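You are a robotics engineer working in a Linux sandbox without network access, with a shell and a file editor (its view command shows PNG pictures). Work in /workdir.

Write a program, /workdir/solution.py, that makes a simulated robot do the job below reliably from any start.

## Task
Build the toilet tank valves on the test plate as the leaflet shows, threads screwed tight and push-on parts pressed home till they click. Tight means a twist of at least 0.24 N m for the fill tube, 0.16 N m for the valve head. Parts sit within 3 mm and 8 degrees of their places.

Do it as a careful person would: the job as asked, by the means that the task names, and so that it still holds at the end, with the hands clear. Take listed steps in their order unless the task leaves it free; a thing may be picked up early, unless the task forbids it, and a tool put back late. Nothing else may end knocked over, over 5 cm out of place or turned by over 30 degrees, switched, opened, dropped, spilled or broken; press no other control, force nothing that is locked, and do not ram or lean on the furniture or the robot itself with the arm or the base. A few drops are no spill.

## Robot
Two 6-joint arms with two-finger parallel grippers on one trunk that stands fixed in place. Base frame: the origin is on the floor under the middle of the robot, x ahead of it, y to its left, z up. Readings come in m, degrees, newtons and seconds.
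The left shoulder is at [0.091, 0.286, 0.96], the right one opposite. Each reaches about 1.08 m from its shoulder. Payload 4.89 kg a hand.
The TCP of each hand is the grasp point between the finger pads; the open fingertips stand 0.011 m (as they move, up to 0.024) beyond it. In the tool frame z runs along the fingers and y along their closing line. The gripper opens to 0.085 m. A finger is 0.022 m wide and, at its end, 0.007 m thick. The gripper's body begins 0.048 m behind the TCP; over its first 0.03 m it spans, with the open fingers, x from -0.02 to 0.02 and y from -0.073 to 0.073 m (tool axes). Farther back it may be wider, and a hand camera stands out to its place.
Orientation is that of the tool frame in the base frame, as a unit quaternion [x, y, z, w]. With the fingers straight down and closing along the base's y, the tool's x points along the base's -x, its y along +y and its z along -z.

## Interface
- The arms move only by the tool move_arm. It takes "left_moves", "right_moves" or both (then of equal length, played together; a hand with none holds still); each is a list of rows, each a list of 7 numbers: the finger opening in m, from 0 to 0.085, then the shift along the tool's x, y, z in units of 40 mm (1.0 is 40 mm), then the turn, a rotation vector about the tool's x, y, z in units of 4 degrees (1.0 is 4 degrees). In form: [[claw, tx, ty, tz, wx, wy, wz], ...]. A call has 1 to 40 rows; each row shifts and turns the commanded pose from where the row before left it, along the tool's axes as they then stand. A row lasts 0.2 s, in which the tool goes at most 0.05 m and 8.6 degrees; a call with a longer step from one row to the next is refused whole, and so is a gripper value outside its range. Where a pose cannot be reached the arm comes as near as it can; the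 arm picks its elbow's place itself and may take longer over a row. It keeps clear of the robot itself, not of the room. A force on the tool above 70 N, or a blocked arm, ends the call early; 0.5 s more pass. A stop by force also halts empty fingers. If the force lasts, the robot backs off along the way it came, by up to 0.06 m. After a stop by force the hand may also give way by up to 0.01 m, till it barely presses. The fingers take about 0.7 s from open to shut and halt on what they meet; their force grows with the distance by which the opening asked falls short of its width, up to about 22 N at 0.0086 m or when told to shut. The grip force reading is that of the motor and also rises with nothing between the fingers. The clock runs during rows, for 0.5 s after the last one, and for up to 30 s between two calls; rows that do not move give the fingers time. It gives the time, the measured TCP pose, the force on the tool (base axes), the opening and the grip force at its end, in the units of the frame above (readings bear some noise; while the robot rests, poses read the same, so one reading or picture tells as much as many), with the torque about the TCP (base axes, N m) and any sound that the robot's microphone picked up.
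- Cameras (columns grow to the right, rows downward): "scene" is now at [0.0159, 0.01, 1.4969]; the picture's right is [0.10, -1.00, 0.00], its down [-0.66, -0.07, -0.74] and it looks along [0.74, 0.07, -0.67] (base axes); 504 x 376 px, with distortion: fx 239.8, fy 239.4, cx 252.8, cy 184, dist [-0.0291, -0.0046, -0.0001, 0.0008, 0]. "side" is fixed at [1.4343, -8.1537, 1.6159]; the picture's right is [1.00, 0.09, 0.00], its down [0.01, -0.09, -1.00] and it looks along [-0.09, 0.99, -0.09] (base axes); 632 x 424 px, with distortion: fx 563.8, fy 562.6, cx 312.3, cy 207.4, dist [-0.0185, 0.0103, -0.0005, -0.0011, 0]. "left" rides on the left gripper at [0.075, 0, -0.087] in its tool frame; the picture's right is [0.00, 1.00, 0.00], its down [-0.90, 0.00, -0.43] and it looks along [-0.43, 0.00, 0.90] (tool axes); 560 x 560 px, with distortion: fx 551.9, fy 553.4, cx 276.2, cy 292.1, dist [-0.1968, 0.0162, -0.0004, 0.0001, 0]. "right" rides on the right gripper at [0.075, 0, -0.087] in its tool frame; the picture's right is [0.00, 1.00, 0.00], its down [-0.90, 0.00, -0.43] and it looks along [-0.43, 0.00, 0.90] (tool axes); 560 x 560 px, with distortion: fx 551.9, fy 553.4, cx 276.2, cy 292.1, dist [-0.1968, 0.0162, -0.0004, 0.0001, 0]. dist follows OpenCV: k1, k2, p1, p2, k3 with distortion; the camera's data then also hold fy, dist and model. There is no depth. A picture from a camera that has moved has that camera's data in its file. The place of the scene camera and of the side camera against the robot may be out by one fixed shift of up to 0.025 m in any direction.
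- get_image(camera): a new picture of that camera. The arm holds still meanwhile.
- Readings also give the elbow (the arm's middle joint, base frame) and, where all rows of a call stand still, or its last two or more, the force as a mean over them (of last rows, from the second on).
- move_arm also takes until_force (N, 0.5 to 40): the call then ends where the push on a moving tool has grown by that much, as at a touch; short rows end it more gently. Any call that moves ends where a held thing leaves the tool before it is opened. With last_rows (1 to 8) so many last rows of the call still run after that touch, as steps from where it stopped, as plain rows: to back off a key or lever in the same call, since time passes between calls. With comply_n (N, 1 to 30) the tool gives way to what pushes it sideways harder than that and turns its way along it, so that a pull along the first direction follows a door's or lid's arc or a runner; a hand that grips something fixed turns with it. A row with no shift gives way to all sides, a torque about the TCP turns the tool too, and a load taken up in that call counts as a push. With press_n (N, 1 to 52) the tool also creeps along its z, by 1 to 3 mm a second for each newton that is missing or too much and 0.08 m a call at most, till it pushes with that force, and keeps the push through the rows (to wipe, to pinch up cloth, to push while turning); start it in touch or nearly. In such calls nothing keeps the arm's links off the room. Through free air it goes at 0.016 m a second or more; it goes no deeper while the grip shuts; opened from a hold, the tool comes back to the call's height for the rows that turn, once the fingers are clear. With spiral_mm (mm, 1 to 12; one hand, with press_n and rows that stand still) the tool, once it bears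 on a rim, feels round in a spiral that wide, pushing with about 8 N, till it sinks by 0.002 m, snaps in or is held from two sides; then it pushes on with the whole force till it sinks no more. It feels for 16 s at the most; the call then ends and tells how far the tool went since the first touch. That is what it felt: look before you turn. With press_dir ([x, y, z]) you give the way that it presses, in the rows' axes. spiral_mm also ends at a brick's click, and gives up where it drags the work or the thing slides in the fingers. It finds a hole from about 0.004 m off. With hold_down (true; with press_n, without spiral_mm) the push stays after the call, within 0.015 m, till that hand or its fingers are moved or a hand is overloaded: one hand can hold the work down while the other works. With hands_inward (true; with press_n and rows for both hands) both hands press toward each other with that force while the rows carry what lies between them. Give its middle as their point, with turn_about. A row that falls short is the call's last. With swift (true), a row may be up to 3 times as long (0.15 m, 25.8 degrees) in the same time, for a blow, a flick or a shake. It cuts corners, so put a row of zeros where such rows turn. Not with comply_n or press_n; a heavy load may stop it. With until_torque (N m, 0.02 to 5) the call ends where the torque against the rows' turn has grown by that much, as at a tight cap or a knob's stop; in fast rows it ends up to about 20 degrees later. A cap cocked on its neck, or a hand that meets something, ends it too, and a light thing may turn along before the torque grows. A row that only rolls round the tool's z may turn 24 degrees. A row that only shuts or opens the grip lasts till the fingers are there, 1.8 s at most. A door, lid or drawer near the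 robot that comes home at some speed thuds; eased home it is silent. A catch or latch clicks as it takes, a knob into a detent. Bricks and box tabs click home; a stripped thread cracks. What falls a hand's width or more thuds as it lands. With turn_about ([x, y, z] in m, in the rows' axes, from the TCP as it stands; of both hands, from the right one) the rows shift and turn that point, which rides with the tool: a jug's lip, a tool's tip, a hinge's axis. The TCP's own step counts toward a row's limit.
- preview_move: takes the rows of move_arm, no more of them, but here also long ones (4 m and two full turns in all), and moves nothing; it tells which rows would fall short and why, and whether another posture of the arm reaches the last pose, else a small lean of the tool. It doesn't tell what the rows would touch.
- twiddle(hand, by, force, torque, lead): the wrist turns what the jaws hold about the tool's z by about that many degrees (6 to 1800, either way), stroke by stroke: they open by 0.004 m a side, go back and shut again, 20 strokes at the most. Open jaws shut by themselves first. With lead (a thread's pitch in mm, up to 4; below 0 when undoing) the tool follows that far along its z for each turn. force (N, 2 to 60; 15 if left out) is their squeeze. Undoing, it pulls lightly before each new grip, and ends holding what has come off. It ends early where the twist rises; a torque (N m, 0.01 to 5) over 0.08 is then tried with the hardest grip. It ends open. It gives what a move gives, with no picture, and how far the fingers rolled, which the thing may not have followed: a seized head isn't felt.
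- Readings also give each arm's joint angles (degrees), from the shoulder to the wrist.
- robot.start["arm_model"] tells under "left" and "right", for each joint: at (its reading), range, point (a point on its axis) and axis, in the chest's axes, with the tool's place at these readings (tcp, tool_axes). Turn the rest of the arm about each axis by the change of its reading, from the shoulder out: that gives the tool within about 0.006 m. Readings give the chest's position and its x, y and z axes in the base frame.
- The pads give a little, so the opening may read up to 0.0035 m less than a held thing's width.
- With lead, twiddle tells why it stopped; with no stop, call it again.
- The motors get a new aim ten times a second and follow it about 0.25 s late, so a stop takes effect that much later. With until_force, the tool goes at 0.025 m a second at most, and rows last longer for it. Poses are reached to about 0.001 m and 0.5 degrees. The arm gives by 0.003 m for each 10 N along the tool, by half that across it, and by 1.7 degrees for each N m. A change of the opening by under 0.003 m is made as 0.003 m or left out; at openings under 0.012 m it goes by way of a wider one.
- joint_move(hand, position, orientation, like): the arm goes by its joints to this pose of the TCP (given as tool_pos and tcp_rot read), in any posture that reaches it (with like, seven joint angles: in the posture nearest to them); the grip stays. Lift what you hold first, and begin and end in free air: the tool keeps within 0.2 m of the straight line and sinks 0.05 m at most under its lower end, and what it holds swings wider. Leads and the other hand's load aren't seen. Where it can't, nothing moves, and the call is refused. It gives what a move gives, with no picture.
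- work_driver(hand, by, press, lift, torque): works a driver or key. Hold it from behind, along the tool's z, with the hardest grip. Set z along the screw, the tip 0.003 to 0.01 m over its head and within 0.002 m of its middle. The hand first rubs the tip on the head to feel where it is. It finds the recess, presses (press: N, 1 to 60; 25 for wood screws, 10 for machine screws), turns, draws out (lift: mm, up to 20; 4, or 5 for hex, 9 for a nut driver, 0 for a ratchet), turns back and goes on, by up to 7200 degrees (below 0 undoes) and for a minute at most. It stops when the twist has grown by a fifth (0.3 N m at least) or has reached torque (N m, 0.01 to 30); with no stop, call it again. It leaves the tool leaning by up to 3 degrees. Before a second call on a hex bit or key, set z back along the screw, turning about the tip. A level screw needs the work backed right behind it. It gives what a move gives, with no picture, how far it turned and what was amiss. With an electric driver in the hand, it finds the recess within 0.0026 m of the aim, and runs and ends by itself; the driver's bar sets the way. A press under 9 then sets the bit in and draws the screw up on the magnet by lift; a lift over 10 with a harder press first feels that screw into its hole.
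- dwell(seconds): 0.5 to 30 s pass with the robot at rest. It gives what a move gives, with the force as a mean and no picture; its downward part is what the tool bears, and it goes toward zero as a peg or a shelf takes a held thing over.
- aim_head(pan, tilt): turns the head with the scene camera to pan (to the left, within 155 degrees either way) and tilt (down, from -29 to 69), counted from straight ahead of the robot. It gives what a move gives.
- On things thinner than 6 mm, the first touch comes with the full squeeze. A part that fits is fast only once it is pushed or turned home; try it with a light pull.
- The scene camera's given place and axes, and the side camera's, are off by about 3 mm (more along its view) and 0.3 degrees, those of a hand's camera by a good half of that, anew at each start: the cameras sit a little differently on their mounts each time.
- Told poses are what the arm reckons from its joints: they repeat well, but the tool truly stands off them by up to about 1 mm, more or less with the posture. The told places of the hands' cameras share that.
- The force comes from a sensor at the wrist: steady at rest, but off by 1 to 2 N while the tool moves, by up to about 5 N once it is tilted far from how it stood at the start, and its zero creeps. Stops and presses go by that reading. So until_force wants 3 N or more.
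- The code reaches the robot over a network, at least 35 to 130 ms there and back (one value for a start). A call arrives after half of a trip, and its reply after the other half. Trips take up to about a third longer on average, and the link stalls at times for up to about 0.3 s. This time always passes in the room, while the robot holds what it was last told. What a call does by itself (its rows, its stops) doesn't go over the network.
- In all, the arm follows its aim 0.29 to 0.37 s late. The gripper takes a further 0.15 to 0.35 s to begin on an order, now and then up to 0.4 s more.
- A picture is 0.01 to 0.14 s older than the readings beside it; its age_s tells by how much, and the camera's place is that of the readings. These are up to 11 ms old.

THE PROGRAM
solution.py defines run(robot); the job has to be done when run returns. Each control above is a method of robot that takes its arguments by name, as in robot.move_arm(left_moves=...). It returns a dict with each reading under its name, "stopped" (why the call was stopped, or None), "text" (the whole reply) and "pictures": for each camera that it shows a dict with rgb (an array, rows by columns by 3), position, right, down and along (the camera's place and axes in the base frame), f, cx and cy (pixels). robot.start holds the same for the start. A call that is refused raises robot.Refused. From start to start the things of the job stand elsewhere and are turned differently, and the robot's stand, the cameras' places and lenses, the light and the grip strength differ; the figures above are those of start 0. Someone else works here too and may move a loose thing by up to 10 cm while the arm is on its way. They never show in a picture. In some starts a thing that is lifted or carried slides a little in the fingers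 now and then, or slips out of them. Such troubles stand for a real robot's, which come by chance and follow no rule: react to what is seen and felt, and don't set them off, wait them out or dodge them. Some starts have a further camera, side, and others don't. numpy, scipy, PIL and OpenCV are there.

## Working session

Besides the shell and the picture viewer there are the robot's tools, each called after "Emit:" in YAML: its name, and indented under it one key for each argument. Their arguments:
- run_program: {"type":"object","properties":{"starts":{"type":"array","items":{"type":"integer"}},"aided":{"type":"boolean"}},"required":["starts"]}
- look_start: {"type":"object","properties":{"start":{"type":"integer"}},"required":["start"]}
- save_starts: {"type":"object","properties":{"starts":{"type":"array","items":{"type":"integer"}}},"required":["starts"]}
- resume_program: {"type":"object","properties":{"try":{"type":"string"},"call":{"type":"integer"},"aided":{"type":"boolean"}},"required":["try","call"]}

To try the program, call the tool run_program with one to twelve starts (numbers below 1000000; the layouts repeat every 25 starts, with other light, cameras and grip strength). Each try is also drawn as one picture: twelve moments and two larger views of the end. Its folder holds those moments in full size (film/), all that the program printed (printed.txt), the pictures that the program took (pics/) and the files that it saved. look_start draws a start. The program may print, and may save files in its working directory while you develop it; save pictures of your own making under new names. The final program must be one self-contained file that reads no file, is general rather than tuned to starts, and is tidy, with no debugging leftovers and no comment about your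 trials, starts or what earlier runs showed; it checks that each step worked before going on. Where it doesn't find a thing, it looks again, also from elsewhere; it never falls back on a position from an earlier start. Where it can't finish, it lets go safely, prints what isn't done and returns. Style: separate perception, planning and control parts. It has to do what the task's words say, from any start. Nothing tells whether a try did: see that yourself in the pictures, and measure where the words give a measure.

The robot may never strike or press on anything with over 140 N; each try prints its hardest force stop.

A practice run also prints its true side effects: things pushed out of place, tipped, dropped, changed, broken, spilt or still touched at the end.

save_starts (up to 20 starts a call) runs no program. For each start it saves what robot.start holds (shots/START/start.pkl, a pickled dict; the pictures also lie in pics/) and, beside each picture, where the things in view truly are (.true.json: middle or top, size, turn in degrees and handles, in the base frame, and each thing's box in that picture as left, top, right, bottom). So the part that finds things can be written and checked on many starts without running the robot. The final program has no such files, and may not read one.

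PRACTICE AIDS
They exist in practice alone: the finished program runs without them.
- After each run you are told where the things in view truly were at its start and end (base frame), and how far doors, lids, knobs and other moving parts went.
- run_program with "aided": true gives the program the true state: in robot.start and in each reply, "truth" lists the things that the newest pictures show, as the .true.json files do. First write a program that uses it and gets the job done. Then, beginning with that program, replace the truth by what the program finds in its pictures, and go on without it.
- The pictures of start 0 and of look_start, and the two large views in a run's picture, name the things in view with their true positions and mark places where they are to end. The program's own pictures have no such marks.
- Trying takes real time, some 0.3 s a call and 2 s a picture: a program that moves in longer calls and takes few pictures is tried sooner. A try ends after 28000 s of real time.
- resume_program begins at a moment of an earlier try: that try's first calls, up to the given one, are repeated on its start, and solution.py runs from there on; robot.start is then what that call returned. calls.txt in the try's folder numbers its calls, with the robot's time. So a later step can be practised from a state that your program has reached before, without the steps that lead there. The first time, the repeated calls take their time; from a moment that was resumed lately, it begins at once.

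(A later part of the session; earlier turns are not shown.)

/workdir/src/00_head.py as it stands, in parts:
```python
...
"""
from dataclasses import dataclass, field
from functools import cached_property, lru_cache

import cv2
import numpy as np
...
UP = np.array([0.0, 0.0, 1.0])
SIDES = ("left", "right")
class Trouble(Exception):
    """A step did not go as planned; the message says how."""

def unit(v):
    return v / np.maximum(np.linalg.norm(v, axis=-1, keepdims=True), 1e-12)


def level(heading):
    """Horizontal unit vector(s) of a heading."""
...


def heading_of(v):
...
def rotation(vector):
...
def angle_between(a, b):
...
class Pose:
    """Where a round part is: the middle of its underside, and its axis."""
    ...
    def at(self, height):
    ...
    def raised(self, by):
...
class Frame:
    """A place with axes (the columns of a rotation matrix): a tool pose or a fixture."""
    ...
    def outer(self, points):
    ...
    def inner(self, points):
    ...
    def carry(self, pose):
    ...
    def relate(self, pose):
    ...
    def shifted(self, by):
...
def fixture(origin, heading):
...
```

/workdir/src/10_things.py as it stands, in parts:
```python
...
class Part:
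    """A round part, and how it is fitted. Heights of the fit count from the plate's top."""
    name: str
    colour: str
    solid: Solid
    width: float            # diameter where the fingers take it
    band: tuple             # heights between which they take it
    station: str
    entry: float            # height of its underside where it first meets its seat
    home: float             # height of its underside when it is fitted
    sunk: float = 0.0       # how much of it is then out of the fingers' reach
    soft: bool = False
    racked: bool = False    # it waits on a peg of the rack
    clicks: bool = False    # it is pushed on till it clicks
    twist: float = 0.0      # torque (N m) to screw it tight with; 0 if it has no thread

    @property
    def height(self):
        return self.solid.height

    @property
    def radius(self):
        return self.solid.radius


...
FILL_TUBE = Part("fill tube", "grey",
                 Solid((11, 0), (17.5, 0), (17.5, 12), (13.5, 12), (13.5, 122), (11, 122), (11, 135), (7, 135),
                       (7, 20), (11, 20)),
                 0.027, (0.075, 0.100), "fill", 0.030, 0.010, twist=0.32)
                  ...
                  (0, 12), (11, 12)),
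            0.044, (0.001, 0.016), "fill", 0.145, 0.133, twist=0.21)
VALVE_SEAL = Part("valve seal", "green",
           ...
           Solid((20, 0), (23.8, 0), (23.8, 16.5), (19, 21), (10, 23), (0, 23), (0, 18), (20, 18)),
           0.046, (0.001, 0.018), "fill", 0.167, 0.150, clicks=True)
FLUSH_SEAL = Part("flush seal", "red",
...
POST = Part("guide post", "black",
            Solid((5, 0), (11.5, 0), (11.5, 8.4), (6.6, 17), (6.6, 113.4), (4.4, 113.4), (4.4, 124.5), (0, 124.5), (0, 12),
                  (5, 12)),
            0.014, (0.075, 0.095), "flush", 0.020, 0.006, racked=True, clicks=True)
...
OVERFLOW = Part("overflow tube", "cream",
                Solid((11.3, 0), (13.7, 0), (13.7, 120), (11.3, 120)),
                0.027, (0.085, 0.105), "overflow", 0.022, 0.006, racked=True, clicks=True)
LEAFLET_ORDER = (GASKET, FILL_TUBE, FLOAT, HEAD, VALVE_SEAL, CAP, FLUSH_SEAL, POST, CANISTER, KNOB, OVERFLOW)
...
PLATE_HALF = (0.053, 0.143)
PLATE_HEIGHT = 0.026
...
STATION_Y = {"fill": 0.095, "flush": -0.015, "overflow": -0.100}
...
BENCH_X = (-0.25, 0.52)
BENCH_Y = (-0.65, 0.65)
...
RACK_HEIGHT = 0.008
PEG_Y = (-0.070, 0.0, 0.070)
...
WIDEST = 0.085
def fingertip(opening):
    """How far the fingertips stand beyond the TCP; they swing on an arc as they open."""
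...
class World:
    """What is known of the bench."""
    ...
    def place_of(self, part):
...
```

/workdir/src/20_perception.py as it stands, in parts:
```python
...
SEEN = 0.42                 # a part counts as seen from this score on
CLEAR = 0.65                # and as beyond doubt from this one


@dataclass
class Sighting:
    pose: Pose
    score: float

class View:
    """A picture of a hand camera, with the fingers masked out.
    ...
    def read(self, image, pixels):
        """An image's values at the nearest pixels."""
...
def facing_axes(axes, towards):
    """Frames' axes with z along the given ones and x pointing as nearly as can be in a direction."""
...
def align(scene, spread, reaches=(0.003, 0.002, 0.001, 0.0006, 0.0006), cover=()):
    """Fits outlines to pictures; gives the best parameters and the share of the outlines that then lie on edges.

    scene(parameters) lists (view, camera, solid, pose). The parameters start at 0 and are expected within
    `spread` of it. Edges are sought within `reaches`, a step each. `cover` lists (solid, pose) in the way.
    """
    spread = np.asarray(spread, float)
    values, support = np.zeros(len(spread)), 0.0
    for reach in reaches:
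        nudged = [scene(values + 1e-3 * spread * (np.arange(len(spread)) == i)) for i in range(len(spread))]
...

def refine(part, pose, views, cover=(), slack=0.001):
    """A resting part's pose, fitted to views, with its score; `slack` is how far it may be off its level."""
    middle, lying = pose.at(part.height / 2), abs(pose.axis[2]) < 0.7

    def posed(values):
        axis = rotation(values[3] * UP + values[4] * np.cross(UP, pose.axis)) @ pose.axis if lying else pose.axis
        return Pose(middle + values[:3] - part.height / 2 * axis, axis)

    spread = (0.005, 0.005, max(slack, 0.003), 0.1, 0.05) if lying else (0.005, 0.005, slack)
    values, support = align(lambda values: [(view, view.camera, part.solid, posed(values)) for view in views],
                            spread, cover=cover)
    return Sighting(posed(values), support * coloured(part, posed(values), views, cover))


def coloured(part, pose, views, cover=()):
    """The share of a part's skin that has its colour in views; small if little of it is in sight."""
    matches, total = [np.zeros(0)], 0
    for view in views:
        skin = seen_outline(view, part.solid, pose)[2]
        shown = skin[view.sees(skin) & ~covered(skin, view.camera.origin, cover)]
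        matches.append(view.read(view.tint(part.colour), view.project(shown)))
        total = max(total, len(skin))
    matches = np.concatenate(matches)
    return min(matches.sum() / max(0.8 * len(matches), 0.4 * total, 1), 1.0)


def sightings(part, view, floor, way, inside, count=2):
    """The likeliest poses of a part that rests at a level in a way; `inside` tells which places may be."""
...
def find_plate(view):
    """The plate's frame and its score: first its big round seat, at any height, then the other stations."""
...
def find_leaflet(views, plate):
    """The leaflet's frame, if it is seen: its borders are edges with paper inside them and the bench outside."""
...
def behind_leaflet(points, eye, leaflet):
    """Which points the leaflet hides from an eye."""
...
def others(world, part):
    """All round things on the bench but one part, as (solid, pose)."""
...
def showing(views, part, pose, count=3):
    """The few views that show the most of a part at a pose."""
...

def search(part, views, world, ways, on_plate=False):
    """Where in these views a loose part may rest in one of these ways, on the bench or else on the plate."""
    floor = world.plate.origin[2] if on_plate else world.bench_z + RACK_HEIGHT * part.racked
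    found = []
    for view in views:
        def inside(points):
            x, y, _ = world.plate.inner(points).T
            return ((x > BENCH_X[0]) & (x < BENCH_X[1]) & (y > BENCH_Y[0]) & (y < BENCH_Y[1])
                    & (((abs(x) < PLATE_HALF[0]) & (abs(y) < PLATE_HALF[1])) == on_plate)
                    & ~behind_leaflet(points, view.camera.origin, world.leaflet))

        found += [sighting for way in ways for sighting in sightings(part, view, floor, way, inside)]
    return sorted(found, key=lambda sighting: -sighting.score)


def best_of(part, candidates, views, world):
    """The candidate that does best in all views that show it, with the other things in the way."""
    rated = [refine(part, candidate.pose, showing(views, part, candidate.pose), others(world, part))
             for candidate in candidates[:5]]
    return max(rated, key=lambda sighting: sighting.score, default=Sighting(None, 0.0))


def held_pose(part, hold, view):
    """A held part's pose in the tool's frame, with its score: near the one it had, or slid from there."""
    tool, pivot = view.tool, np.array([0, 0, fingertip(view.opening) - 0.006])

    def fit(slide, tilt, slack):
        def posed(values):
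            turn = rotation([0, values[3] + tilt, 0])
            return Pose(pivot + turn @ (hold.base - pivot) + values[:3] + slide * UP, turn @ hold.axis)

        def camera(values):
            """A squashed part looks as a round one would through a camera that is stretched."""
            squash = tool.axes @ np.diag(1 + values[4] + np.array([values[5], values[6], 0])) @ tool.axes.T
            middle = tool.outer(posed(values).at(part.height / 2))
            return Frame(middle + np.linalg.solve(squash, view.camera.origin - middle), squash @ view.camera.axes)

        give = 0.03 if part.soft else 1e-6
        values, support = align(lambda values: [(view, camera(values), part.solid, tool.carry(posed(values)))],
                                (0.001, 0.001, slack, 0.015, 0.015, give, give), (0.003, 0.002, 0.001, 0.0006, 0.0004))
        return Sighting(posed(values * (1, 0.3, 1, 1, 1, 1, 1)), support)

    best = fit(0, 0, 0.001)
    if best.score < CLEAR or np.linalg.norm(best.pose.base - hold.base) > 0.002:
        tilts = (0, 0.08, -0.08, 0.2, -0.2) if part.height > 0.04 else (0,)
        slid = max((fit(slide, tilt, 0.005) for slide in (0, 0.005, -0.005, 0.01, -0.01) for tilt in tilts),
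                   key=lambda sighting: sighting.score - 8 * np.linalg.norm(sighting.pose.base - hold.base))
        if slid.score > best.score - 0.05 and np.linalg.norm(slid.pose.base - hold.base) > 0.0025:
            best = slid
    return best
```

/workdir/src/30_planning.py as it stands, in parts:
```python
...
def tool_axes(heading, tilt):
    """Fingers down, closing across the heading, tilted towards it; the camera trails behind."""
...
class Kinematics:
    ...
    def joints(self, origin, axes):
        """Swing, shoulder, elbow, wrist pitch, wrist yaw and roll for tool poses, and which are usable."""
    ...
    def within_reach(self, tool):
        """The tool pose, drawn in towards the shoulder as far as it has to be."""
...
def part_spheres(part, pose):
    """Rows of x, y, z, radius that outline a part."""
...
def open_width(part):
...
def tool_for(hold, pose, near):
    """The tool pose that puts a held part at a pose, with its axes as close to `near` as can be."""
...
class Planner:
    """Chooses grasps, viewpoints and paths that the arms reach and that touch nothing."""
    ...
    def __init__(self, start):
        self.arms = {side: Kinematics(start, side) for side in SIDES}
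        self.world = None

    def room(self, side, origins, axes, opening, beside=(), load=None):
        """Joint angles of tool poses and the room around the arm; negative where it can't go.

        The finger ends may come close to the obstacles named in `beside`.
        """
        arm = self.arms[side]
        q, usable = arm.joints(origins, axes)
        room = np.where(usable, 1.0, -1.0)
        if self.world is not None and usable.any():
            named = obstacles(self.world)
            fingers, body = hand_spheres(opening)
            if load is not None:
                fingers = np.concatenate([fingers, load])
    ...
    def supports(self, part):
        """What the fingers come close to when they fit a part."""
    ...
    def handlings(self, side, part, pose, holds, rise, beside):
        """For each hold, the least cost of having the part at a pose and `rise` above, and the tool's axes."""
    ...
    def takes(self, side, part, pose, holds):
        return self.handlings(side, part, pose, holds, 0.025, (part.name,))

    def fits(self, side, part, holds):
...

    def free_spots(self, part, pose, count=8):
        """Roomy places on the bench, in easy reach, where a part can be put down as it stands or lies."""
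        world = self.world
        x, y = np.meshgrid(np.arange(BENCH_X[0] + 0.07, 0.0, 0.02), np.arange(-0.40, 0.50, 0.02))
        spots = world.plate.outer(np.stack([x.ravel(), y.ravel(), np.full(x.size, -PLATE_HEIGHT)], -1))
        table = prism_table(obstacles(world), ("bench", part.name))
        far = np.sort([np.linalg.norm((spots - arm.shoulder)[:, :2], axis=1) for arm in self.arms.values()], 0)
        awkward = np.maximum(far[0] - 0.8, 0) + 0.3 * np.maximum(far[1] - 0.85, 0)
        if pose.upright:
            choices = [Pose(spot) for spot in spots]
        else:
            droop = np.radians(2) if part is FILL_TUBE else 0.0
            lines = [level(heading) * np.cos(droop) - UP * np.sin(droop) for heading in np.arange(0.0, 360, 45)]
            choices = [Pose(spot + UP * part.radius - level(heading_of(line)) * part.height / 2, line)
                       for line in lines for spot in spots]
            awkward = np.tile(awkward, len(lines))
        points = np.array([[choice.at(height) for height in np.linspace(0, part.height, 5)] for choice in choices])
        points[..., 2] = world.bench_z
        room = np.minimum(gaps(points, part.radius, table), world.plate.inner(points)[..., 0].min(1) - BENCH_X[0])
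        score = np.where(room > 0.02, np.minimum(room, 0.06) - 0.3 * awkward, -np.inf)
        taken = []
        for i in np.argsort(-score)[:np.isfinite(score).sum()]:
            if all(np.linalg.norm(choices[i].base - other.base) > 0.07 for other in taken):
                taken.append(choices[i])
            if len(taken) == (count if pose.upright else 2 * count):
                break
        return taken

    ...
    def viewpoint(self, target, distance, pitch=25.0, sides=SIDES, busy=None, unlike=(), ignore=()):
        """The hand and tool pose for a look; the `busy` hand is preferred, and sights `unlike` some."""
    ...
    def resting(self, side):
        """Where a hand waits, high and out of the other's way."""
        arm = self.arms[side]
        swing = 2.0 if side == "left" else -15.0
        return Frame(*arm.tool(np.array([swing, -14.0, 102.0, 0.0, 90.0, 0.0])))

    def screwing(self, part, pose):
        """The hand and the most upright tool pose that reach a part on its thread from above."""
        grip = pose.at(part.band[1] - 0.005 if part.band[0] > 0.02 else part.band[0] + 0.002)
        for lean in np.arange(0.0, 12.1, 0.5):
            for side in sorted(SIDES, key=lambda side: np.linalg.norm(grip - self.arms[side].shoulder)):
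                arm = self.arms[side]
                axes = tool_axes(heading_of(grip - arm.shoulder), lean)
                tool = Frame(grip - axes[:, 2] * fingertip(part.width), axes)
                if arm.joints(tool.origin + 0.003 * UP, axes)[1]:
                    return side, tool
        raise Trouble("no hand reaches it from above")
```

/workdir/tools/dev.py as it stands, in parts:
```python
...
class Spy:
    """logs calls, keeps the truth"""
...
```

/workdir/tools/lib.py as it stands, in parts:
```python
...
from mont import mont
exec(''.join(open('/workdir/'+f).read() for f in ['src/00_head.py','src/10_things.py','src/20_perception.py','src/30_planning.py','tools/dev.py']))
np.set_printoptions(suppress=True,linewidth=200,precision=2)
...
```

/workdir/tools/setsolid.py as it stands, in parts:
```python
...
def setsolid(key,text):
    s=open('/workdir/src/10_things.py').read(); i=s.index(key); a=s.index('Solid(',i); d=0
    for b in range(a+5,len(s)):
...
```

```bash
cd /workdir && python - <<'EOF'
s=open('src/20_perception.py').read()
i=s.index('def refine('); j=s.index('def coloured(')
s=s[:i]+'''def refine(part, pose, views, cover=(), freedom=None):
    """A part's pose, fitted to views, with its score; by default the part rests on what it stands or lies on."""
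    sideways, vertical, tilt = freedom or (STANDING if abs(pose.axis[2]) > 0.999 else LEANING)
    middle, hinges = pose.at(part.height / 2), facing_axes(pose.axis, UP)[:, :2]

    def posed(values):
        axis = rotation(hinges @ values[3:]) @ pose.axis
        return Pose(middle + values[:3] - part.height / 2 * axis, axis)

    values, support = align(lambda values: [(view, view.camera, part.solid, posed(values)) for view in views],
                            (sideways, sideways, vertical, tilt, tilt), cover=cover)
    return Sighting(posed(values), support * coloured(part, posed(values), views, cover))


'''+s[j:]
s=s.replace('''CLEAR = 0.65                # and as beyond doubt from this one
''','''CLEAR = 0.65                # and as beyond doubt from this one
FAINT = 0.30                # below this one it is not worth a closer look
# How far a fit expects a part to be off sideways, in height, and in tilt (radians).
STANDING = (0.005, 0.001, 1e-6)
LEANING = (0.005, 0.002, 0.05)
SEATED = (0.001, 0.004, 0.01)
''')
i=s.index('def search('); j=s.index('def best_of(')
s=s[:i]+'''def search(part, views, world, anyhow=False):
    """Where in these views a loose part may be: as it is laid out, or `anyhow`, as it may have fallen."""
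    rests = {("lying" if part is FILL_TUBE else "upright", RACK_HEIGHT * part.racked)}
    if anyhow:
        rests |= {(way, floor) for way in ("upright", "lying", "inverted") for floor in (0.0, PLATE_HEIGHT)}
    found = []
    for view in views:
        for way, floor in rests:
            def inside(points):
                x, y, _ = world.plate.inner(points).T
                return ((x > BENCH_X[0]) & (x < BENCH_X[1]) & (y > BENCH_Y[0]) & (y < BENCH_Y[1])
                        & (((abs(x) < PLATE_HALF[0]) & (abs(y) < PLATE_HALF[1])) == (floor == PLATE_HEIGHT))
                        & ~behind_leaflet(points, view.camera.origin, world.leaflet))

            found += sightings(part, view, world.bench_z + floor, way, inside)
    return sorted(found, key=lambda sighting: -sighting.score)


'''+s[j:]
s=s.replace('''        tilts = (0, 0.08, -0.08, 0.2, -0.2) if part.height > 0.04 else (0,)''','''        tilts = (0, 0.08, -0.08, 0.2, -0.2) if best.score < SEEN else (0,)''')
s=s.replace('''def held_pose(''','''def chart(views, world):
    """Enters into the world the leaflet, the parts that these views show, and the rack."""
    world.leaflet = find_leaflet(views, world.plate)
    candidates = {part: search(part, views, world) for part in LEAFLET_ORDER}
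    for part in sorted(filter(candidates.get, candidates), key=lambda part: -candidates[part][0].score):
        sighting = best_of(part, candidates[part], views, world)
        if sighting.score > FAINT:
            world.poses[part] = sighting.pose
    if POST in world.poses and OVERFLOW in world.poses:
        post, along = world.poses[POST].base, world.poses[POST].base - world.poses[OVERFLOW].base
        if abs(np.linalg.norm(along) + PEG_Y[0]) < 0.01:
            world.rack = fixture((*post[:2], world.bench_z), heading_of(along) - 90)
    world.surveyed = True


def notice(view, world, parts):
    """Corrects the places of those parts that a view clearly shows somewhere else."""
    for part in parts:
        sighting = best_of(part, search(part, [view], world)[:1], [view], world)
        known = world.poses.get(part)
        if sighting.score > CLEAR and (known is None or np.linalg.norm(
                known.at(part.height / 2) - sighting.pose.at(part.height / 2)) > 0.008):
            world.poses[part] = sighting.pose


def seated_pose(part, views, world):
    """The pose of a part on its station, at whatever height it has come to rest, with its score."""
    place, best = world.place_of(part), Sighting(None, 0.0)
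    for rise in np.arange(0, part.entry - part.home + 0.003, 0.004):
        sighting = refine(part, place.raised(rise), views, others(world, part), SEATED)
        if sighting.score > best.score + 0.05:
            best = sighting
        if best.score > 0.8:
            break
    return best


def held_pose(''')
open('src/20_perception.py','w').write(s)

s=open('src/30_planning.py').read()
s=s.replace('''        swing = 2.0 if side == "left" else -15.0
''','''        swing = heading_of(arm.mirror @ (self.ahead - arm.shoulder)) - 27
''').replace('''        self.world = None

    def room''','''        self.world = None
        between = np.mean([start[side + "_tool_pos"] for side in SIDES], 0)
        self.ahead = 0.82 * level(heading_of(between)) + (between[2] - 0.3) * UP

    def search_targets(self):
        """Where to look for the plate: below and beyond the hands as they began, then farther and farther off."""
        return [self.ahead[2] * UP + reach * level(heading_of(self.ahead) + aside) for reach, aside in (
            (0.82, 0), (0.82, -15), (0.82, 15), (0.65, 0), (1.0, 0), (0.75, -32), (0.75, 28), (0.6, -20), (0.6, 20))]

    def survey_targets(self):
        """Points of the bench whose pictures together cover it."""
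        return [self.world.plate.outer([x, y, -PLATE_HEIGHT]) for y in (0.40, 0.04, -0.32) for x in (-0.09, 0.15)]

    def room''')
s=s.replace('''        return self.handlings(side, part, pose, holds, 0.025, (part.name,))
''','''        on_station = np.linalg.norm((pose.base - self.world.place_of(part).base)[:2]) < 0.008
        return self.handlings(side, part, pose, holds, 0.025, self.supports(part) if on_station else (part.name,))
''')
s=s.replace('''    def free_spots(''','''    def setting_down(self, side, part, hold):
        """A free spot where a held part can be put down, and the tool's axes there."""
        for stand in (Pose(np.zeros(3)), Pose(np.zeros(3), level(0.0))):
            for spot in self.free_spots(part, stand):
                cost, axes = self.takes(side, part, spot, [hold])
                if np.isfinite(cost[0]):
                    return spot, axes[0]
        raise Trouble("there is no room to put it down")

    def free_spots(''')
i=s.index('    def screwing(')
s=s[:i]+'''    def from_above(self, tips, opening):
        """The hand and the most upright tool pose that bring the fingertips to a point."""
        for lean in np.arange(0.0, 12.1, 0.5):
            for side in sorted(SIDES, key=lambda side: np.linalg.norm(tips - self.arms[side].shoulder)):
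                arm = self.arms[side]
                axes = tool_axes(heading_of(tips - arm.shoulder), lean)
                tool = Frame(tips - axes[:, 2] * fingertip(opening), axes)
                if arm.joints(tool.origin + 0.003 * UP, axes)[1]:
                    return side, tool
        raise Trouble("no hand reaches it from above")

'''
open('src/30_planning.py','w').write(s)
EOF
cat > src/40_control.py <<'EOF'

# ======================================================================================
# Control
# ======================================================================================

class Hand:
    """One hand: turns tool poses into rows, and keeps its readings and what it holds."""

    def __init__(self, robot, side, planner):
        self.robot, self.side, self.planner = robot, side, planner
        self.reading = robot.start
        self.opening = WIDEST               # the opening asked for
        self.mount = None                   # its camera's true place, and the plate as that camera has it
        self.plate = None
        self.part = self.hold = None        # what it holds, and that part's pose in the tool's frame
        self.clicked = False                # whether a click was heard since this was last cleared

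    @property
    def tool(self):
        return Frame(np.array(self.reading[self.side + "_tool_pos"], float),
                     Rotation.from_quat(self.reading[self.side + "_tcp_rot"]).as_matrix())

    @property
    def width(self):
        return self.reading[self.side + "_width"]

    def grips(self, part):
        """Whether the fingers bear on something as wide as a part."""
        return (self.reading[self.side + "_gripper_force"] > 2
                and part.width - 0.009 < self.width < 2 * part.radius + 0.004)

    def _call(self, control, **arguments):
        """Calls a control of the robot and tells why it was stopped, if it was."""
        try:
            self.reading = getattr(self.robot, control)(**arguments)
        except self.robot.Refused as refusal:
            raise Trouble("the robot refused a move: %s" % refusal) from None
        self.clicked |= bool(re.search(r"heard:.*(snap|click)", self.reading["text"]))
        return self.reading["stopped"]

    def _rows(self, start, goal, step):
        turn = Rotation.from_matrix(start.axes.T @ goal.axes).as_rotvec()
        count = int(np.ceil(max(np.linalg.norm(goal.origin - start.origin) / step,
                                np.degrees(np.linalg.norm(turn)) / 8, 1)))
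        shift = start.inner(goal.origin) / count
        return [[float(value) for value in (self.opening, *shift @ rotation(turn * i / count) / 0.04,
                                            *np.degrees(turn) / count / 4)] for i in range(count)]

    def follow(self, legs, wait=0, **options):
        """Goes straight from one to the next of (tool pose, length of a row), then waits some rows."""
        poses = [self.tool] + [goal for goal, _ in legs]
        rows = [row for start, (goal, step) in zip(poses, legs) for row in self._rows(start, goal, step)]
        rows += [[float(self.opening)] + [0.0] * 6] * wait
        for first in range(0, len(rows), 40):
            stopped = self._call("move_arm", **{self.side + "_moves": rows[first:first + 40]}, **options)
            if stopped:
                return stopped
        return None

    def line(self, goal, step=0.01, **options):
        return self.follow([(goal, step)], **options)

    def travel(self, goal):
        """Goes to a tool pose by a free way."""
        load = None if self.part is None else part_spheres(self.part, self.hold)
        for _ in range(2):
            path = self.planner.path(self.side, self.tool, goal, max(self.width, self.opening), load)
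            stopped = self.follow([(tool, 0.04) for tool in path], wait=1)
            if stopped:
                raise Trouble("the %s hand was stopped: %s" % (self.side, stopped))
            if np.linalg.norm(self.tool.origin - goal.origin) < 0.012:
                return
        raise Trouble("the %s hand fell short of where it was sent" % self.side)

    def rise(self, by, step=0.012, **options):
        return self.line(self.planner.arms[self.side].within_reach(self.tool.shifted(by * UP)), step, **options)

    def grip(self, opening):
        self.opening = opening
        self.follow([], wait=1)

    def release(self, part):
        self.grip(open_width(part))
        self.part = self.hold = None

    def press(self, force, rows=5, **options):
        """Pushes straight down with a force."""
        return self.follow([], wait=rows, press_n=force, press_dir=[float(v) for v in -UP @ self.tool.axes], **options)

    def twiddle(self, by, torque, lead):
        """Turns what is between the jaws; tells how far, and whether the twist rose to the torque."""
        stopped = self._call("twiddle", hand=self.side, by=by, force=20, torque=torque, lead=lead)
        self.opening = min(self.width, WIDEST)
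        return abs(self.reading.get("fingers rolled", 0.0)), "rose to the torque" in (stopped or "")

    def view(self, picture=None):
        picture = picture or self.robot.get_image(camera=self.side)["pictures"][self.side]
        return View(picture, self.tool, self.width, self.mount)

EOF
sed -i 's/^from dataclasses import/import re\nfrom dataclasses import/' src/00_head.py
cat > src/50_job.py <<'EOF'

# ======================================================================================
# The job
# ======================================================================================

ATTEMPTS = 8                # carries that one part may take
THREAD_PITCH = 2            # mm
THREAD_LENGTH = 0.006       # a part rests this much over its place before it is screwed down


class Job:
    """Finds the things, then fetches, fits and checks one part after the other."""

    def __init__(self, robot):
        self.planner = Planner(robot.start)
        self.hands = {side: Hand(robot, side, self.planner) for side in SIDES}
        self.first_views = [hand.view(robot.start["pictures"][side]) for side, hand in self.hands.items()]
        self.busy = None
        self.world = None

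    # ---- looking

    def use(self, side):
        """A hand to work with; the other one gets out of its way."""
        for other in self.hands.values():
            if other.side != side:
                self.park(other)
        self.busy = self.hands[side]
        if self.busy.plate is not None:
            self.world.plate = self.busy.plate
        return self.busy

    def park(self, hand):
        rest = self.planner.resting(hand.side)
        if np.linalg.norm(hand.tool.origin - rest.origin) > 0.015:
            hand.travel(rest)

    def look(self, target, distance, earlier=(), **wishes):
        """A view of a point, from another direction than the earlier views."""
        side, tool = self.planner.viewpoint(target, distance, busy=self.busy and self.busy.side,
                                            unlike=[view.camera.axes[:, 2] for view in earlier], **wishes)
        hand = self.use(side)
        hand.opening = WIDEST
        hand.travel(tool)
        return hand.view()

    def find_fixture(self):
        """Finds the plate: beyond doubt in one view, or at the same place in two."""
        hunches = []
        for view in chain(self.first_views, (self.look(target, 0.52) for target in self.planner.search_targets())):
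            plate, score = find_plate(view)
            if score > CLEAR or score > SEEN and any(
                    np.linalg.norm(plate.origin - other.origin) < 0.03 for other in hunches):
                self.world = self.planner.world = World(plate)
                return
            if score > FAINT:
                hunches.append(plate)
        raise Trouble("the test plate was not found")

    def calibrate(self, side):
        """Measures the plate, and how the camera sits on the hand, from views all round."""
        views = []
        while len(views) < 7:
            views.append(self.look(self.world.plate.origin, 0.27, views, sides=(side,), ignore=("plate", *STATION_Y)))
            if len(views) == 1:
                plate, score = find_plate(views[0])
                if score > SEEN and np.linalg.norm(plate.origin - self.world.plate.origin) < 0.05:
                    self.world.plate = plate
            if len(views) >= 4:
                self.world.plate, mount, score = calibrate(views, self.world.plate)
                if score > CLEAR:
                    self.busy.plate, self.busy.mount = self.world.plate, mount
                    return
        raise Trouble("the %s camera does not show the plate clearly" % side)

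    def survey(self):
        self.find_fixture()
        for side in ("right", "left"):
            self.calibrate(side)
        chart([self.look(target, 0.46) for target in self.planner.survey_targets()], self.world)

    def guesses(self, part, near):
        """Poses that a part may have: the one it had, then what shows around a point, then all over the bench."""
        if part in self.world.poses:
            yield self.world.poses[part]
        views = []
        for pitch in (20, 40):
            for target in [near] + sorted(self.planner.survey_targets(), key=lambda at: np.linalg.norm(at - near)):
                view = self.look(target, 0.40, views[-7:-6], pitch=pitch)
                views.append(view)
                sighting = best_of(part, search(part, [view], self.world, anyhow=True), [view], self.world)
                if np.linalg.norm(target - self.world.plate.origin) < 0.15:
                    sighting = max(sighting, seated_pose(part, [view], self.world), key=lambda seen: seen.score)
                if sighting.score > FAINT:
                    yield sighting.pose

    def find(self, part, near):
        """Looks until a loose part is seen for sure, and gives the close views of it."""
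        world = self.world
        for pose in self.guesses(part, near):
            world.poses[part], views = pose, []
            while len(views) < 3:
                views.append(self.look(pose.at(part.height / 2), 0.27, views, ignore=(part.name,)))
                notice(views[-1], world, [other for other in LEAFLET_ORDER if other not in (part, *world.fitted)])
                sighting = max(refine(part, pose, views, others(world, part)),
                               best_of(part, search(part, views[-1:], world), views, world),
                               key=lambda seen: seen.score)
                if sighting.score < FAINT:
                    break
                pose = world.poses[part] = sighting.pose
                if sighting.score > (CLEAR if len(views) == 1 else SEEN):
                    return views
            del world.poses[part]
        raise Missing("it was not found")

    # ---- handling

    def check_hold(self, hand):
        """Makes sure that the hand still has its part, and measures how the part sits in the fingers."""
        if not hand.grips(hand.part):
            raise Trouble("it left the fingers")
        sighting = held_pose(hand.part, hand.hold, hand.view())
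        if sighting.score < FAINT:
            raise Trouble("it does not sit in the fingers as it should")
        hand.hold = sighting.pose

    def take(self, part, transfer, views):
        """Grasps a part and lifts it."""
        world, hand = self.world, self.use(transfer.side)
        pose, hold = world.poses[part], transfer.grasp.hold(part)
        tool = tool_for(hold, pose, transfer.take_axes)
        top = max(pose.base[2], pose.at(part.height)[2]) + part.radius * np.hypot(*pose.axis[:2])
        hand.opening = open_width(part)
        hand.travel(self.planner.arms[hand.side].within_reach(tool.shifted((top + 0.04 - tool.origin[2]) * UP)))
        view, cover = hand.view(), others(world, part)
        if showing([view], part, pose) and refine(part, pose, [view], cover).score < FAINT:
            raise Trouble("it is no longer where it was")
        pose = world.poses[part] = refine(part, pose, views + [view], cover).pose
        tool = tool_for(hold, pose, transfer.take_axes)
        hand.line(self.planner.arms[hand.side].within_reach(tool.shifted((top + 0.03 - tool.origin[2]) * UP)))
        hand.follow([(tool.shifted(0.004 * UP), 0.005), (tool, 0.002)], until_force=6)
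        if np.linalg.norm(hand.tool.origin - tool.origin) > 0.004:
            raise Trouble("the fingers met something on their way down")
        hand.grip(part.width - 0.006 if part.soft else 0.0)
        if not hand.grips(part):
            raise Trouble("the fingers did not close on it")
        hand.part, hand.hold = part, tool_for(hold, pose, hand.tool.axes).relate(pose)
        hand.hold.base += (tool.origin - hand.tool.origin) @ hand.tool.axes * (1, 0, 1)
        del world.poses[part]
        hand.rise(0.03, 0.008)
        self.check_hold(hand)
        return hand

    def put_down(self, hand, spot, axes):
        """Sets the held part down on the bench."""
        part, tool = hand.part, tool_for(hand.hold, spot, axes)
        hand.travel(tool.shifted(0.02 * UP))
        hand.line(tool.shifted(-0.008 * UP), 0.002, until_force=4)
        hand.release(part)
        self.world.poses[part] = spot
        hand.rise(0.06)

    def insert(self, hand, axes):
        """Lowers the held part onto its seat, feeling for the way in where it lands on a rim."""
        part, place = hand.part, self.world.place_of(hand.part)
        entry, rest = part.entry - part.home, THREAD_LENGTH * bool(part.twist)

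        def aim(rise):
            return tool_for(hand.hold, place.raised(rise), axes)

        def height():
            return hand.tool.carry(hand.hold).base[2] - place.base[2]

        hand.travel(aim(entry + 0.010))
        self.check_hold(hand)
        hand.line(aim(entry + 0.005), 0.004)
        hand.clicked = False
        for _ in range(3):
            legs = [(height() - 0.010, 0.002), (rest + 0.004, 0.005), (rest - 0.008, 0.002)]
            hand.follow([(hand.tool.shifted((level - height()) * UP), step) for level, step in legs
                         if rest - 0.009 < level < height()], until_force=4)
            if hand.clicked or height() < rest + part.leeway:
                return
            if not hand.grips(part):
                raise Trouble("it left the fingers")
            hand.press(8, spiral_mm=5)
        raise Trouble("it does not go onto its seat")

    def fit(self, hand, axes):
        """Puts the held part on its seat and makes it fast there."""
        part = hand.part
        self.insert(hand, axes)
        for force in (15, 21):
            if part.clicks and not hand.clicked:
                hand.press(force)
        hand.release(part)
        self.world.poses[part] = self.world.place_of(part).raised(THREAD_LENGTH * bool(part.twist))
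        hand.rise(0.05)
        if part.clicks and not hand.clicked:
            self.push_home(part)
        if part.twist:
            self.screw(part)

    def push_home(self, part):
        """Presses on a part's top with the fingertips till it clicks."""
        opening = 0.014 if part is OVERFLOW else 0.0
        top = self.world.place_of(part).at(part.height)
        hand = self.use(self.planner.from_above(top + 0.015 * UP, opening)[0])
        tool = self.planner.from_above(self.world.place_of(part).at(part.height + 0.015), opening)[1]
        hand.opening = opening
        hand.travel(tool)
        hand.clicked = False
        hand.line(tool.shifted(-0.022 * UP), 0.002, until_force=4)
        for force in (22, 30, 38):
            if not hand.clicked:
                hand.press(force)
        hand.rise(0.04)
        if not hand.clicked:
            raise Trouble("it did not click")

    def screw(self, part):
        """Turns a part down its thread till the twist has risen to its torque."""
        grip = part.band[1] - 0.005 if part.band[0] > 0.02 else part.band[0] + 0.002
        hand = self.use(self.planner.from_above(self.world.poses[part].at(grip), part.width)[0])
        tool = self.planner.from_above(self.world.place_of(part).at(THREAD_LENGTH + grip), part.width)[1]
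        hand.opening = open_width(part)
        hand.travel(tool)
        hand.line(tool)
        turned, tight = 0.0, False
        for _ in range(3):
            if not tight:
                angle, tight = hand.twiddle(720, part.twist, THREAD_PITCH)
                turned += angle
        hand.rise(0.05)
        if not tight:
            raise Trouble("it did not come tight")

    def check_fit(self, part):
        """Makes sure by looking that a part sits at its place."""
        world, views = self.world, []
        while len(views) < 3:
            views.append(self.look(world.place_of(part).at(part.height / 2), 0.25, views, pitch=40,
                                   ignore=self.planner.supports(part)))
            sighting = seated_pose(part, views, world)
            if sighting.score > SEEN:
                world.poses[part] = sighting.pose
                if np.linalg.norm(sighting.pose.base - world.place_of(part).base) < 0.003:
                    return
        raise Trouble("it does not sit at its place")

    def recover(self, part):
        """Frees the busy hand after trouble; tells where to look for the part."""
        hand = self.busy
        near = hand.tool.origin * (1, 1, 0) + self.world.bench_z * UP
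        if hand.part is not None and hand.grips(part):
            hand.rise(0.02)
            self.put_down(hand, *self.planner.setting_down(hand.side, part, hand.hold))
        else:
            hand.release(part)
            hand.rise(0.06)
        return near

    def install(self, part):
        """Gets a part from wherever it is to its place, with new attempts after trouble."""
        world = self.world
        near = world.poses.get(part, world.place_of(part)).base
        for _ in range(ATTEMPTS):
            try:
                views = self.find(part, near)
                transfer = self.planner.transfer(part)
                hand = self.take(part, transfer, views)
                if not transfer.final:
                    self.put_down(hand, transfer.goal, transfer.put_axes)
                    continue
                self.fit(hand, transfer.put_axes)
                self.check_fit(part)
                world.fitted.append(part)
                return
            except Missing:
                raise
            except Trouble as trouble:
                print("%s: %s" % (part.name, trouble))
                near = self.recover(part)
        raise Trouble("it could not be fitted")

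    def clear_hands(self):
        for hand in sorted(self.hands.values(), key=lambda hand: hand is not self.busy):
            self.park(hand)


def run(robot):
    job = Job(robot)
    try:
        job.survey()
        for part in LEAFLET_ORDER:
            job.install(part)
    except Trouble as trouble:
        print("Stopped: %s" % trouble)
    job.clear_hands()
EOF
python - <<'EOF'
s=open('/workdir/src/00_head.py').read()
s=s.replace('''from functools import cached_property, lru_cache
''','''from functools import cached_property, lru_cache
from itertools import chain
''').replace('''def unit(v):''','''class Missing(Trouble):
    """A part is nowhere to be seen."""


def unit(v):''')
open('/workdir/src/00_head.py','w').write(s)
s=open('/workdir/src/10_things.py').read()
s=s.replace('''    soft: bool = False
''','''    leeway: float = 0.005   # if it stops higher than this over where it should, it has landed on a rim
    soft: bool = False
''').replace('0.145, 0.133, twist=0.21','0.145, 0.133, leeway=0.003, twist=0.21').replace('0.167, 0.150, clicks=True','0.167, 0.150, leeway=0.004, clicks=True')
open('/workdir/src/10_things.py','w').write(s)
EOF
cat > tools/trace.py <<'EOF'

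# ---- dev tracing
import builtins as _b, traceback as _tb, sys as _sys
np.set_printoptions(suppress=True,linewidth=250,precision=1)
_LOG=open('log.txt','w'); _S={}
def log(*a): _b.print(*a,file=_LOG,flush=True)
def print(*a):
    log(*a)
    if not str(a[0]).startswith('  #'): _b.print('#%d'%_S['r'].n,*a)
def _terr(part,pose):
    t=_S['r'].now.get(part.name)
    if t is None or pose is None: return ''
    return 'err %s tilt %s'%((pose.at(part.height/2)-t['centre'])*1e3,t['tilt'])
def _wrap(obj,name,before=None,after=None):
    d=globals() if obj is None else None
    f=d[name] if d else getattr(obj,name)
    def g(*a,**k):
        if before: before(*a,**k)
        r=f(*a,**k)
        if after: after(r,*a,**k)
        return r
    if d: d[name]=g
    else: setattr(obj,name,g)
def _tag(t): _S['r'].tag=t
_wrap(Job,'find_fixture',lambda j:_tag('search'))
_wrap(Job,'calibrate',lambda j,s:_tag('plate'),lambda r,j,s:_tag('survey'))
_wrap(None,'find_plate',None,lambda r,v:log('find_plate %.2f'%r[1],None if r[0] is None else r[0].origin*1e3))
_wrap(None,'calibrate',None,lambda r,*a:log('calibrate %.2f'%r[2],r[0].origin*1e3,'%.2f'%heading_of(r[0].axes[:,0]),r[1].origin*1e3))
def _chart(r,vs,w):
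    log('chart leaflet',w.leaflet and w.plate.inner(w.leaflet.origin)*1e3,'rack',w.rack is not None)
    for p in LEAFLET_ORDER:
        t=_S['r'].truth.get(p.name)
        if p not in w.poses: print('CHART missing',p.name)
        elif t and np.linalg.norm(w.poses[p].at(p.height/2)-t['centre'])>0.008: print('CHART wrong',p.name)
_wrap(None,'chart',None,_chart)
_wrap(Job,'find',lambda j,p,n:(_tag('close '+p.name),log('== find',p.name,'#%d'%_S['r'].n)),lambda r,j,p,n:log(' found',len(r),'views score %.2f'%refine(p,j.world.poses[p],r,others(j.world,p)).score,j.world.plate.inner(j.world.poses[p].base)*1e3,j.world.poses[p].axis*100,_terr(p,j.world.poses[p])))
_wrap(Job,'take',lambda j,p,t,v:(_tag('hover '+p.name),log(' take',t.side,t.grasp,'final',t.final,'cost %.1f'%t.cost)))
_wrap(Job,'check_hold',lambda j,h:_tag(('over ' if _S.get('ins') else 'lifted ')+h.part.name))
_wrap(Job,'insert',lambda j,h,a:_S.update(ins=1),lambda r,j,h,a:(_S.update(ins=0),log(' inserted',(h.tool.carry(h.hold).base-j.world.place_of(h.part).base)*1e3)))
_wrap(Job,'recover',lambda j,p:_S.update(ins=0))
_wrap(None,'held_pose',None,lambda r,p,h,v:log(' held %.2f'%r.score,'moved',(r.pose.base-h.base)*1e3,'%.1f'%angle_between(r.pose.axis,h.axis),_terr(p,v.tool.carry(r.pose))))
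_wrap(Job,'check_fit',lambda j,p:_tag('fitted '+p.name))
_wrap(Job,'push_home',lambda j,p:print('PUSH from top',p.name))
_wrap(None,'seated_pose',None,lambda r,p,vs,w:log(' seated %.2f'%r.score,None if r.pose is None else (r.pose.base-w.place_of(p).base)*1e3,_terr(p,r.pose)))
def _press(h,f,rows=5,**k):
    if 'spiral_mm' in k:
        w=h.planner.world; print('SPIRAL',h.part.name,(h.tool.carry(h.hold).base-w.place_of(h.part).base)*1e3)
_wrap(Hand,'press',_press)
def _notice0(v,w,ps): _S['n']=dict(w.poses)
def _notice1(r,v,w,ps):
    for p in ps:
        if w.poses.get(p) is not _S['n'].get(p): print('NOTICE',p.name,w.plate.inner(w.poses[p].base)*1e3,_S['n'].get(p) and w.plate.inner(_S['n'][p].base)*1e3,_terr(p,w.poses[p]))
_wrap(None,'notice',_notice0,_notice1)
_wrap(Job,'install',None,lambda r,j,p:_pk.dump({'n':_S['r'].n,'world':(j.world.plate.origin,j.world.plate.axes)},open('state.pkl','wb')))
_run=run
def run(robot):
    _S['r']=Spy(robot,True)
    try: _run(_S['r'])
    except Exception: print(_tb.format_exc()[-900:])
    print('END %.0fs'%_S['r'].last['time'])
EOF
cat > tools/build.sh <<'EOF'
#!/bin/bash
cd /workdir
if [ "$1" = final ]; then cat src/*.py > solution.py; else cat src/*.py tools/dev.py tools/trace.py "$@" > solution.py; fi
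python -m py_compile solution.py && wc -l solution.py
EOF
chmod +x tools/build.sh; tools/build.sh
```

```text
1790 solution.py
```

Emit:
run_program:
  starts: [0,6]
  aided: true

```text
start 0: the program ran to its end; ended at 600 s after 191 calls; force stops 0; side effects: none; picture: runs/014_start0/film.png
truly, at the start (base frame, m): shank gasket middle [0.69, -0.226, 0.745], turned -102.0 degrees; float cup middle [1.028, 0.078, 0.764], turned -172.0 degrees; valve seal middle [0.768, 0.26, 0.746], turned -27.0 degrees; flush seal middle [0.762, -0.331, 0.745], turned -142.0 degrees; flush canister middle [0.694, -0.071, 0.782], turned -165.0 degrees; fill tube middle [0.698, 0.077, 0.756], turned 96.0 degrees; valve head middle [0.782, 0.364, 0.753], turned 69.0 degrees; valve cap middle [1.011, 0.235, 0.751], turned -167.0 degrees; guide post middle [0.92, 0.25, 0.81], turned -90.0 degrees; stop knob middle [0.772, -0.055, 0.749], turned 127.0 degrees; overflow tube middle [0.92, 0.18, 0.808], turned -90.0 degrees
truly, at the end (base frame, m): shank gasket middle [0.869, 0.025, 0.771], turned -83.0 degrees; float cup middle [0.871, 0.025, 0.812], turned 178.0 degrees; flush seal middle [0.762, -0.331, 0.745], turned -142.0 degrees; flush canister middle [0.694, -0.071, 0.782], turned -165.0 degrees; fill tube middle [0.87, 0.025, 0.843], turned 149.0 degrees; valve head middle [0.87, 0.025, 0.912], turned 51.0 degrees; valve cap middle [1.011, 0.235, 0.751], turned -167.0 degrees; guide post middle [0.92, 0.25, 0.81], turned -90.0 degrees; overflow tube middle [0.92, 0.18, 0.808], turned -90.0 degrees
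#38 shank gasket: no hand has room to take it
#42 shank gasket: no hand has room to take it
#46 shank gasket: no hand has room to take it
#50 shank gasket: no hand has room to take it
#54 shank gasket: no hand has room to take it
#58 shank gasket: no hand has room to take it
#74 SPIRAL shank gasket [ 0.6  0.  26.8]
#160 valve cap: no hand has room to take it
#164 valve cap: no hand has room to take it
#168 valve cap: no hand has room to take it
#172 valve cap: no hand has room to take it
#176 valve cap: no hand has room to take it
#180 valve cap: no hand has room to take it
#184 valve cap: no hand has room to take it
#188 valve cap: no hand has room to take it
#190 Stopped: it could not be fitted
#191 END 600s

start 6: the program ran to its end; ended at 755 s after 270 calls; force stops 0; side effects: none; picture: runs/014_start6/film.png
truly, at the start (base frame, m): shank gasket middle [0.674, -0.055, 0.745], turned 23.0 degrees; float cup middle [0.937, -0.032, 0.764], turned -166.0 degrees; valve seal middle [0.732, -0.036, 0.746], turned 78.0 degrees; flush seal middle [0.68, -0.353, 0.745], turned -98.0 degrees; flush canister middle [0.92, -0.128, 0.782], turned -129.0 degrees; fill tube middle [0.73, 0.351, 0.756], turned 130.0 degrees; valve head middle [0.683, 0.048, 0.753], turned 141.0 degrees; valve cap middle [1.053, 0.2, 0.751], turned 173.0 degrees; guide post middle [0.87, 0.25, 0.81], turned -90.0 degrees; stop knob middle [0.682, -0.135, 0.749], turned -115.0 degrees; overflow tube middle [0.87, 0.18, 0.808], turned -90.0 degrees
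truly, at the end (base frame, m): shank gasket middle [0.819, 0.025, 0.771], turned 41.0 degrees; float cup middle [0.821, 0.026, 0.812], turned -111.0 degrees; flush seal middle [0.821, -0.084, 0.777], turned -72.0 degrees; flush canister middle [0.82, -0.085, 0.825], turned -128.0 degrees; fill tube middle [0.82, 0.025, 0.843], turned 149.0 degrees; valve head middle [0.82, 0.025, 0.912], turned 152.0 degrees; valve cap middle [0.82, 0.025, 0.928], turned 164.0 degrees; guide post middle [0.82, -0.085, 0.835], turned -102.0 degrees; stop knob middle [0.82, -0.085, 0.895], turned -115.0 degrees; overflow tube middle [0.82, -0.17, 0.832], turned -115.0 degrees
#47 SPIRAL shank gasket [ 0.7 -0.7 28.2]
#89 SPIRAL float cup [  0.   -0.6 108.1]
#97 valve head: no hand has room to take it
#101 valve head: no hand has room to take it
#105 valve head: no hand has room to take it
#109 valve head: no hand has room to take it
#113 valve head: no hand has room to take it
#167 SPIRAL valve cap [ 0.1 -0.7  6.8]
#242 SPIRAL stop knob [0.1 0.6 9.4]
#270 END 755s
```

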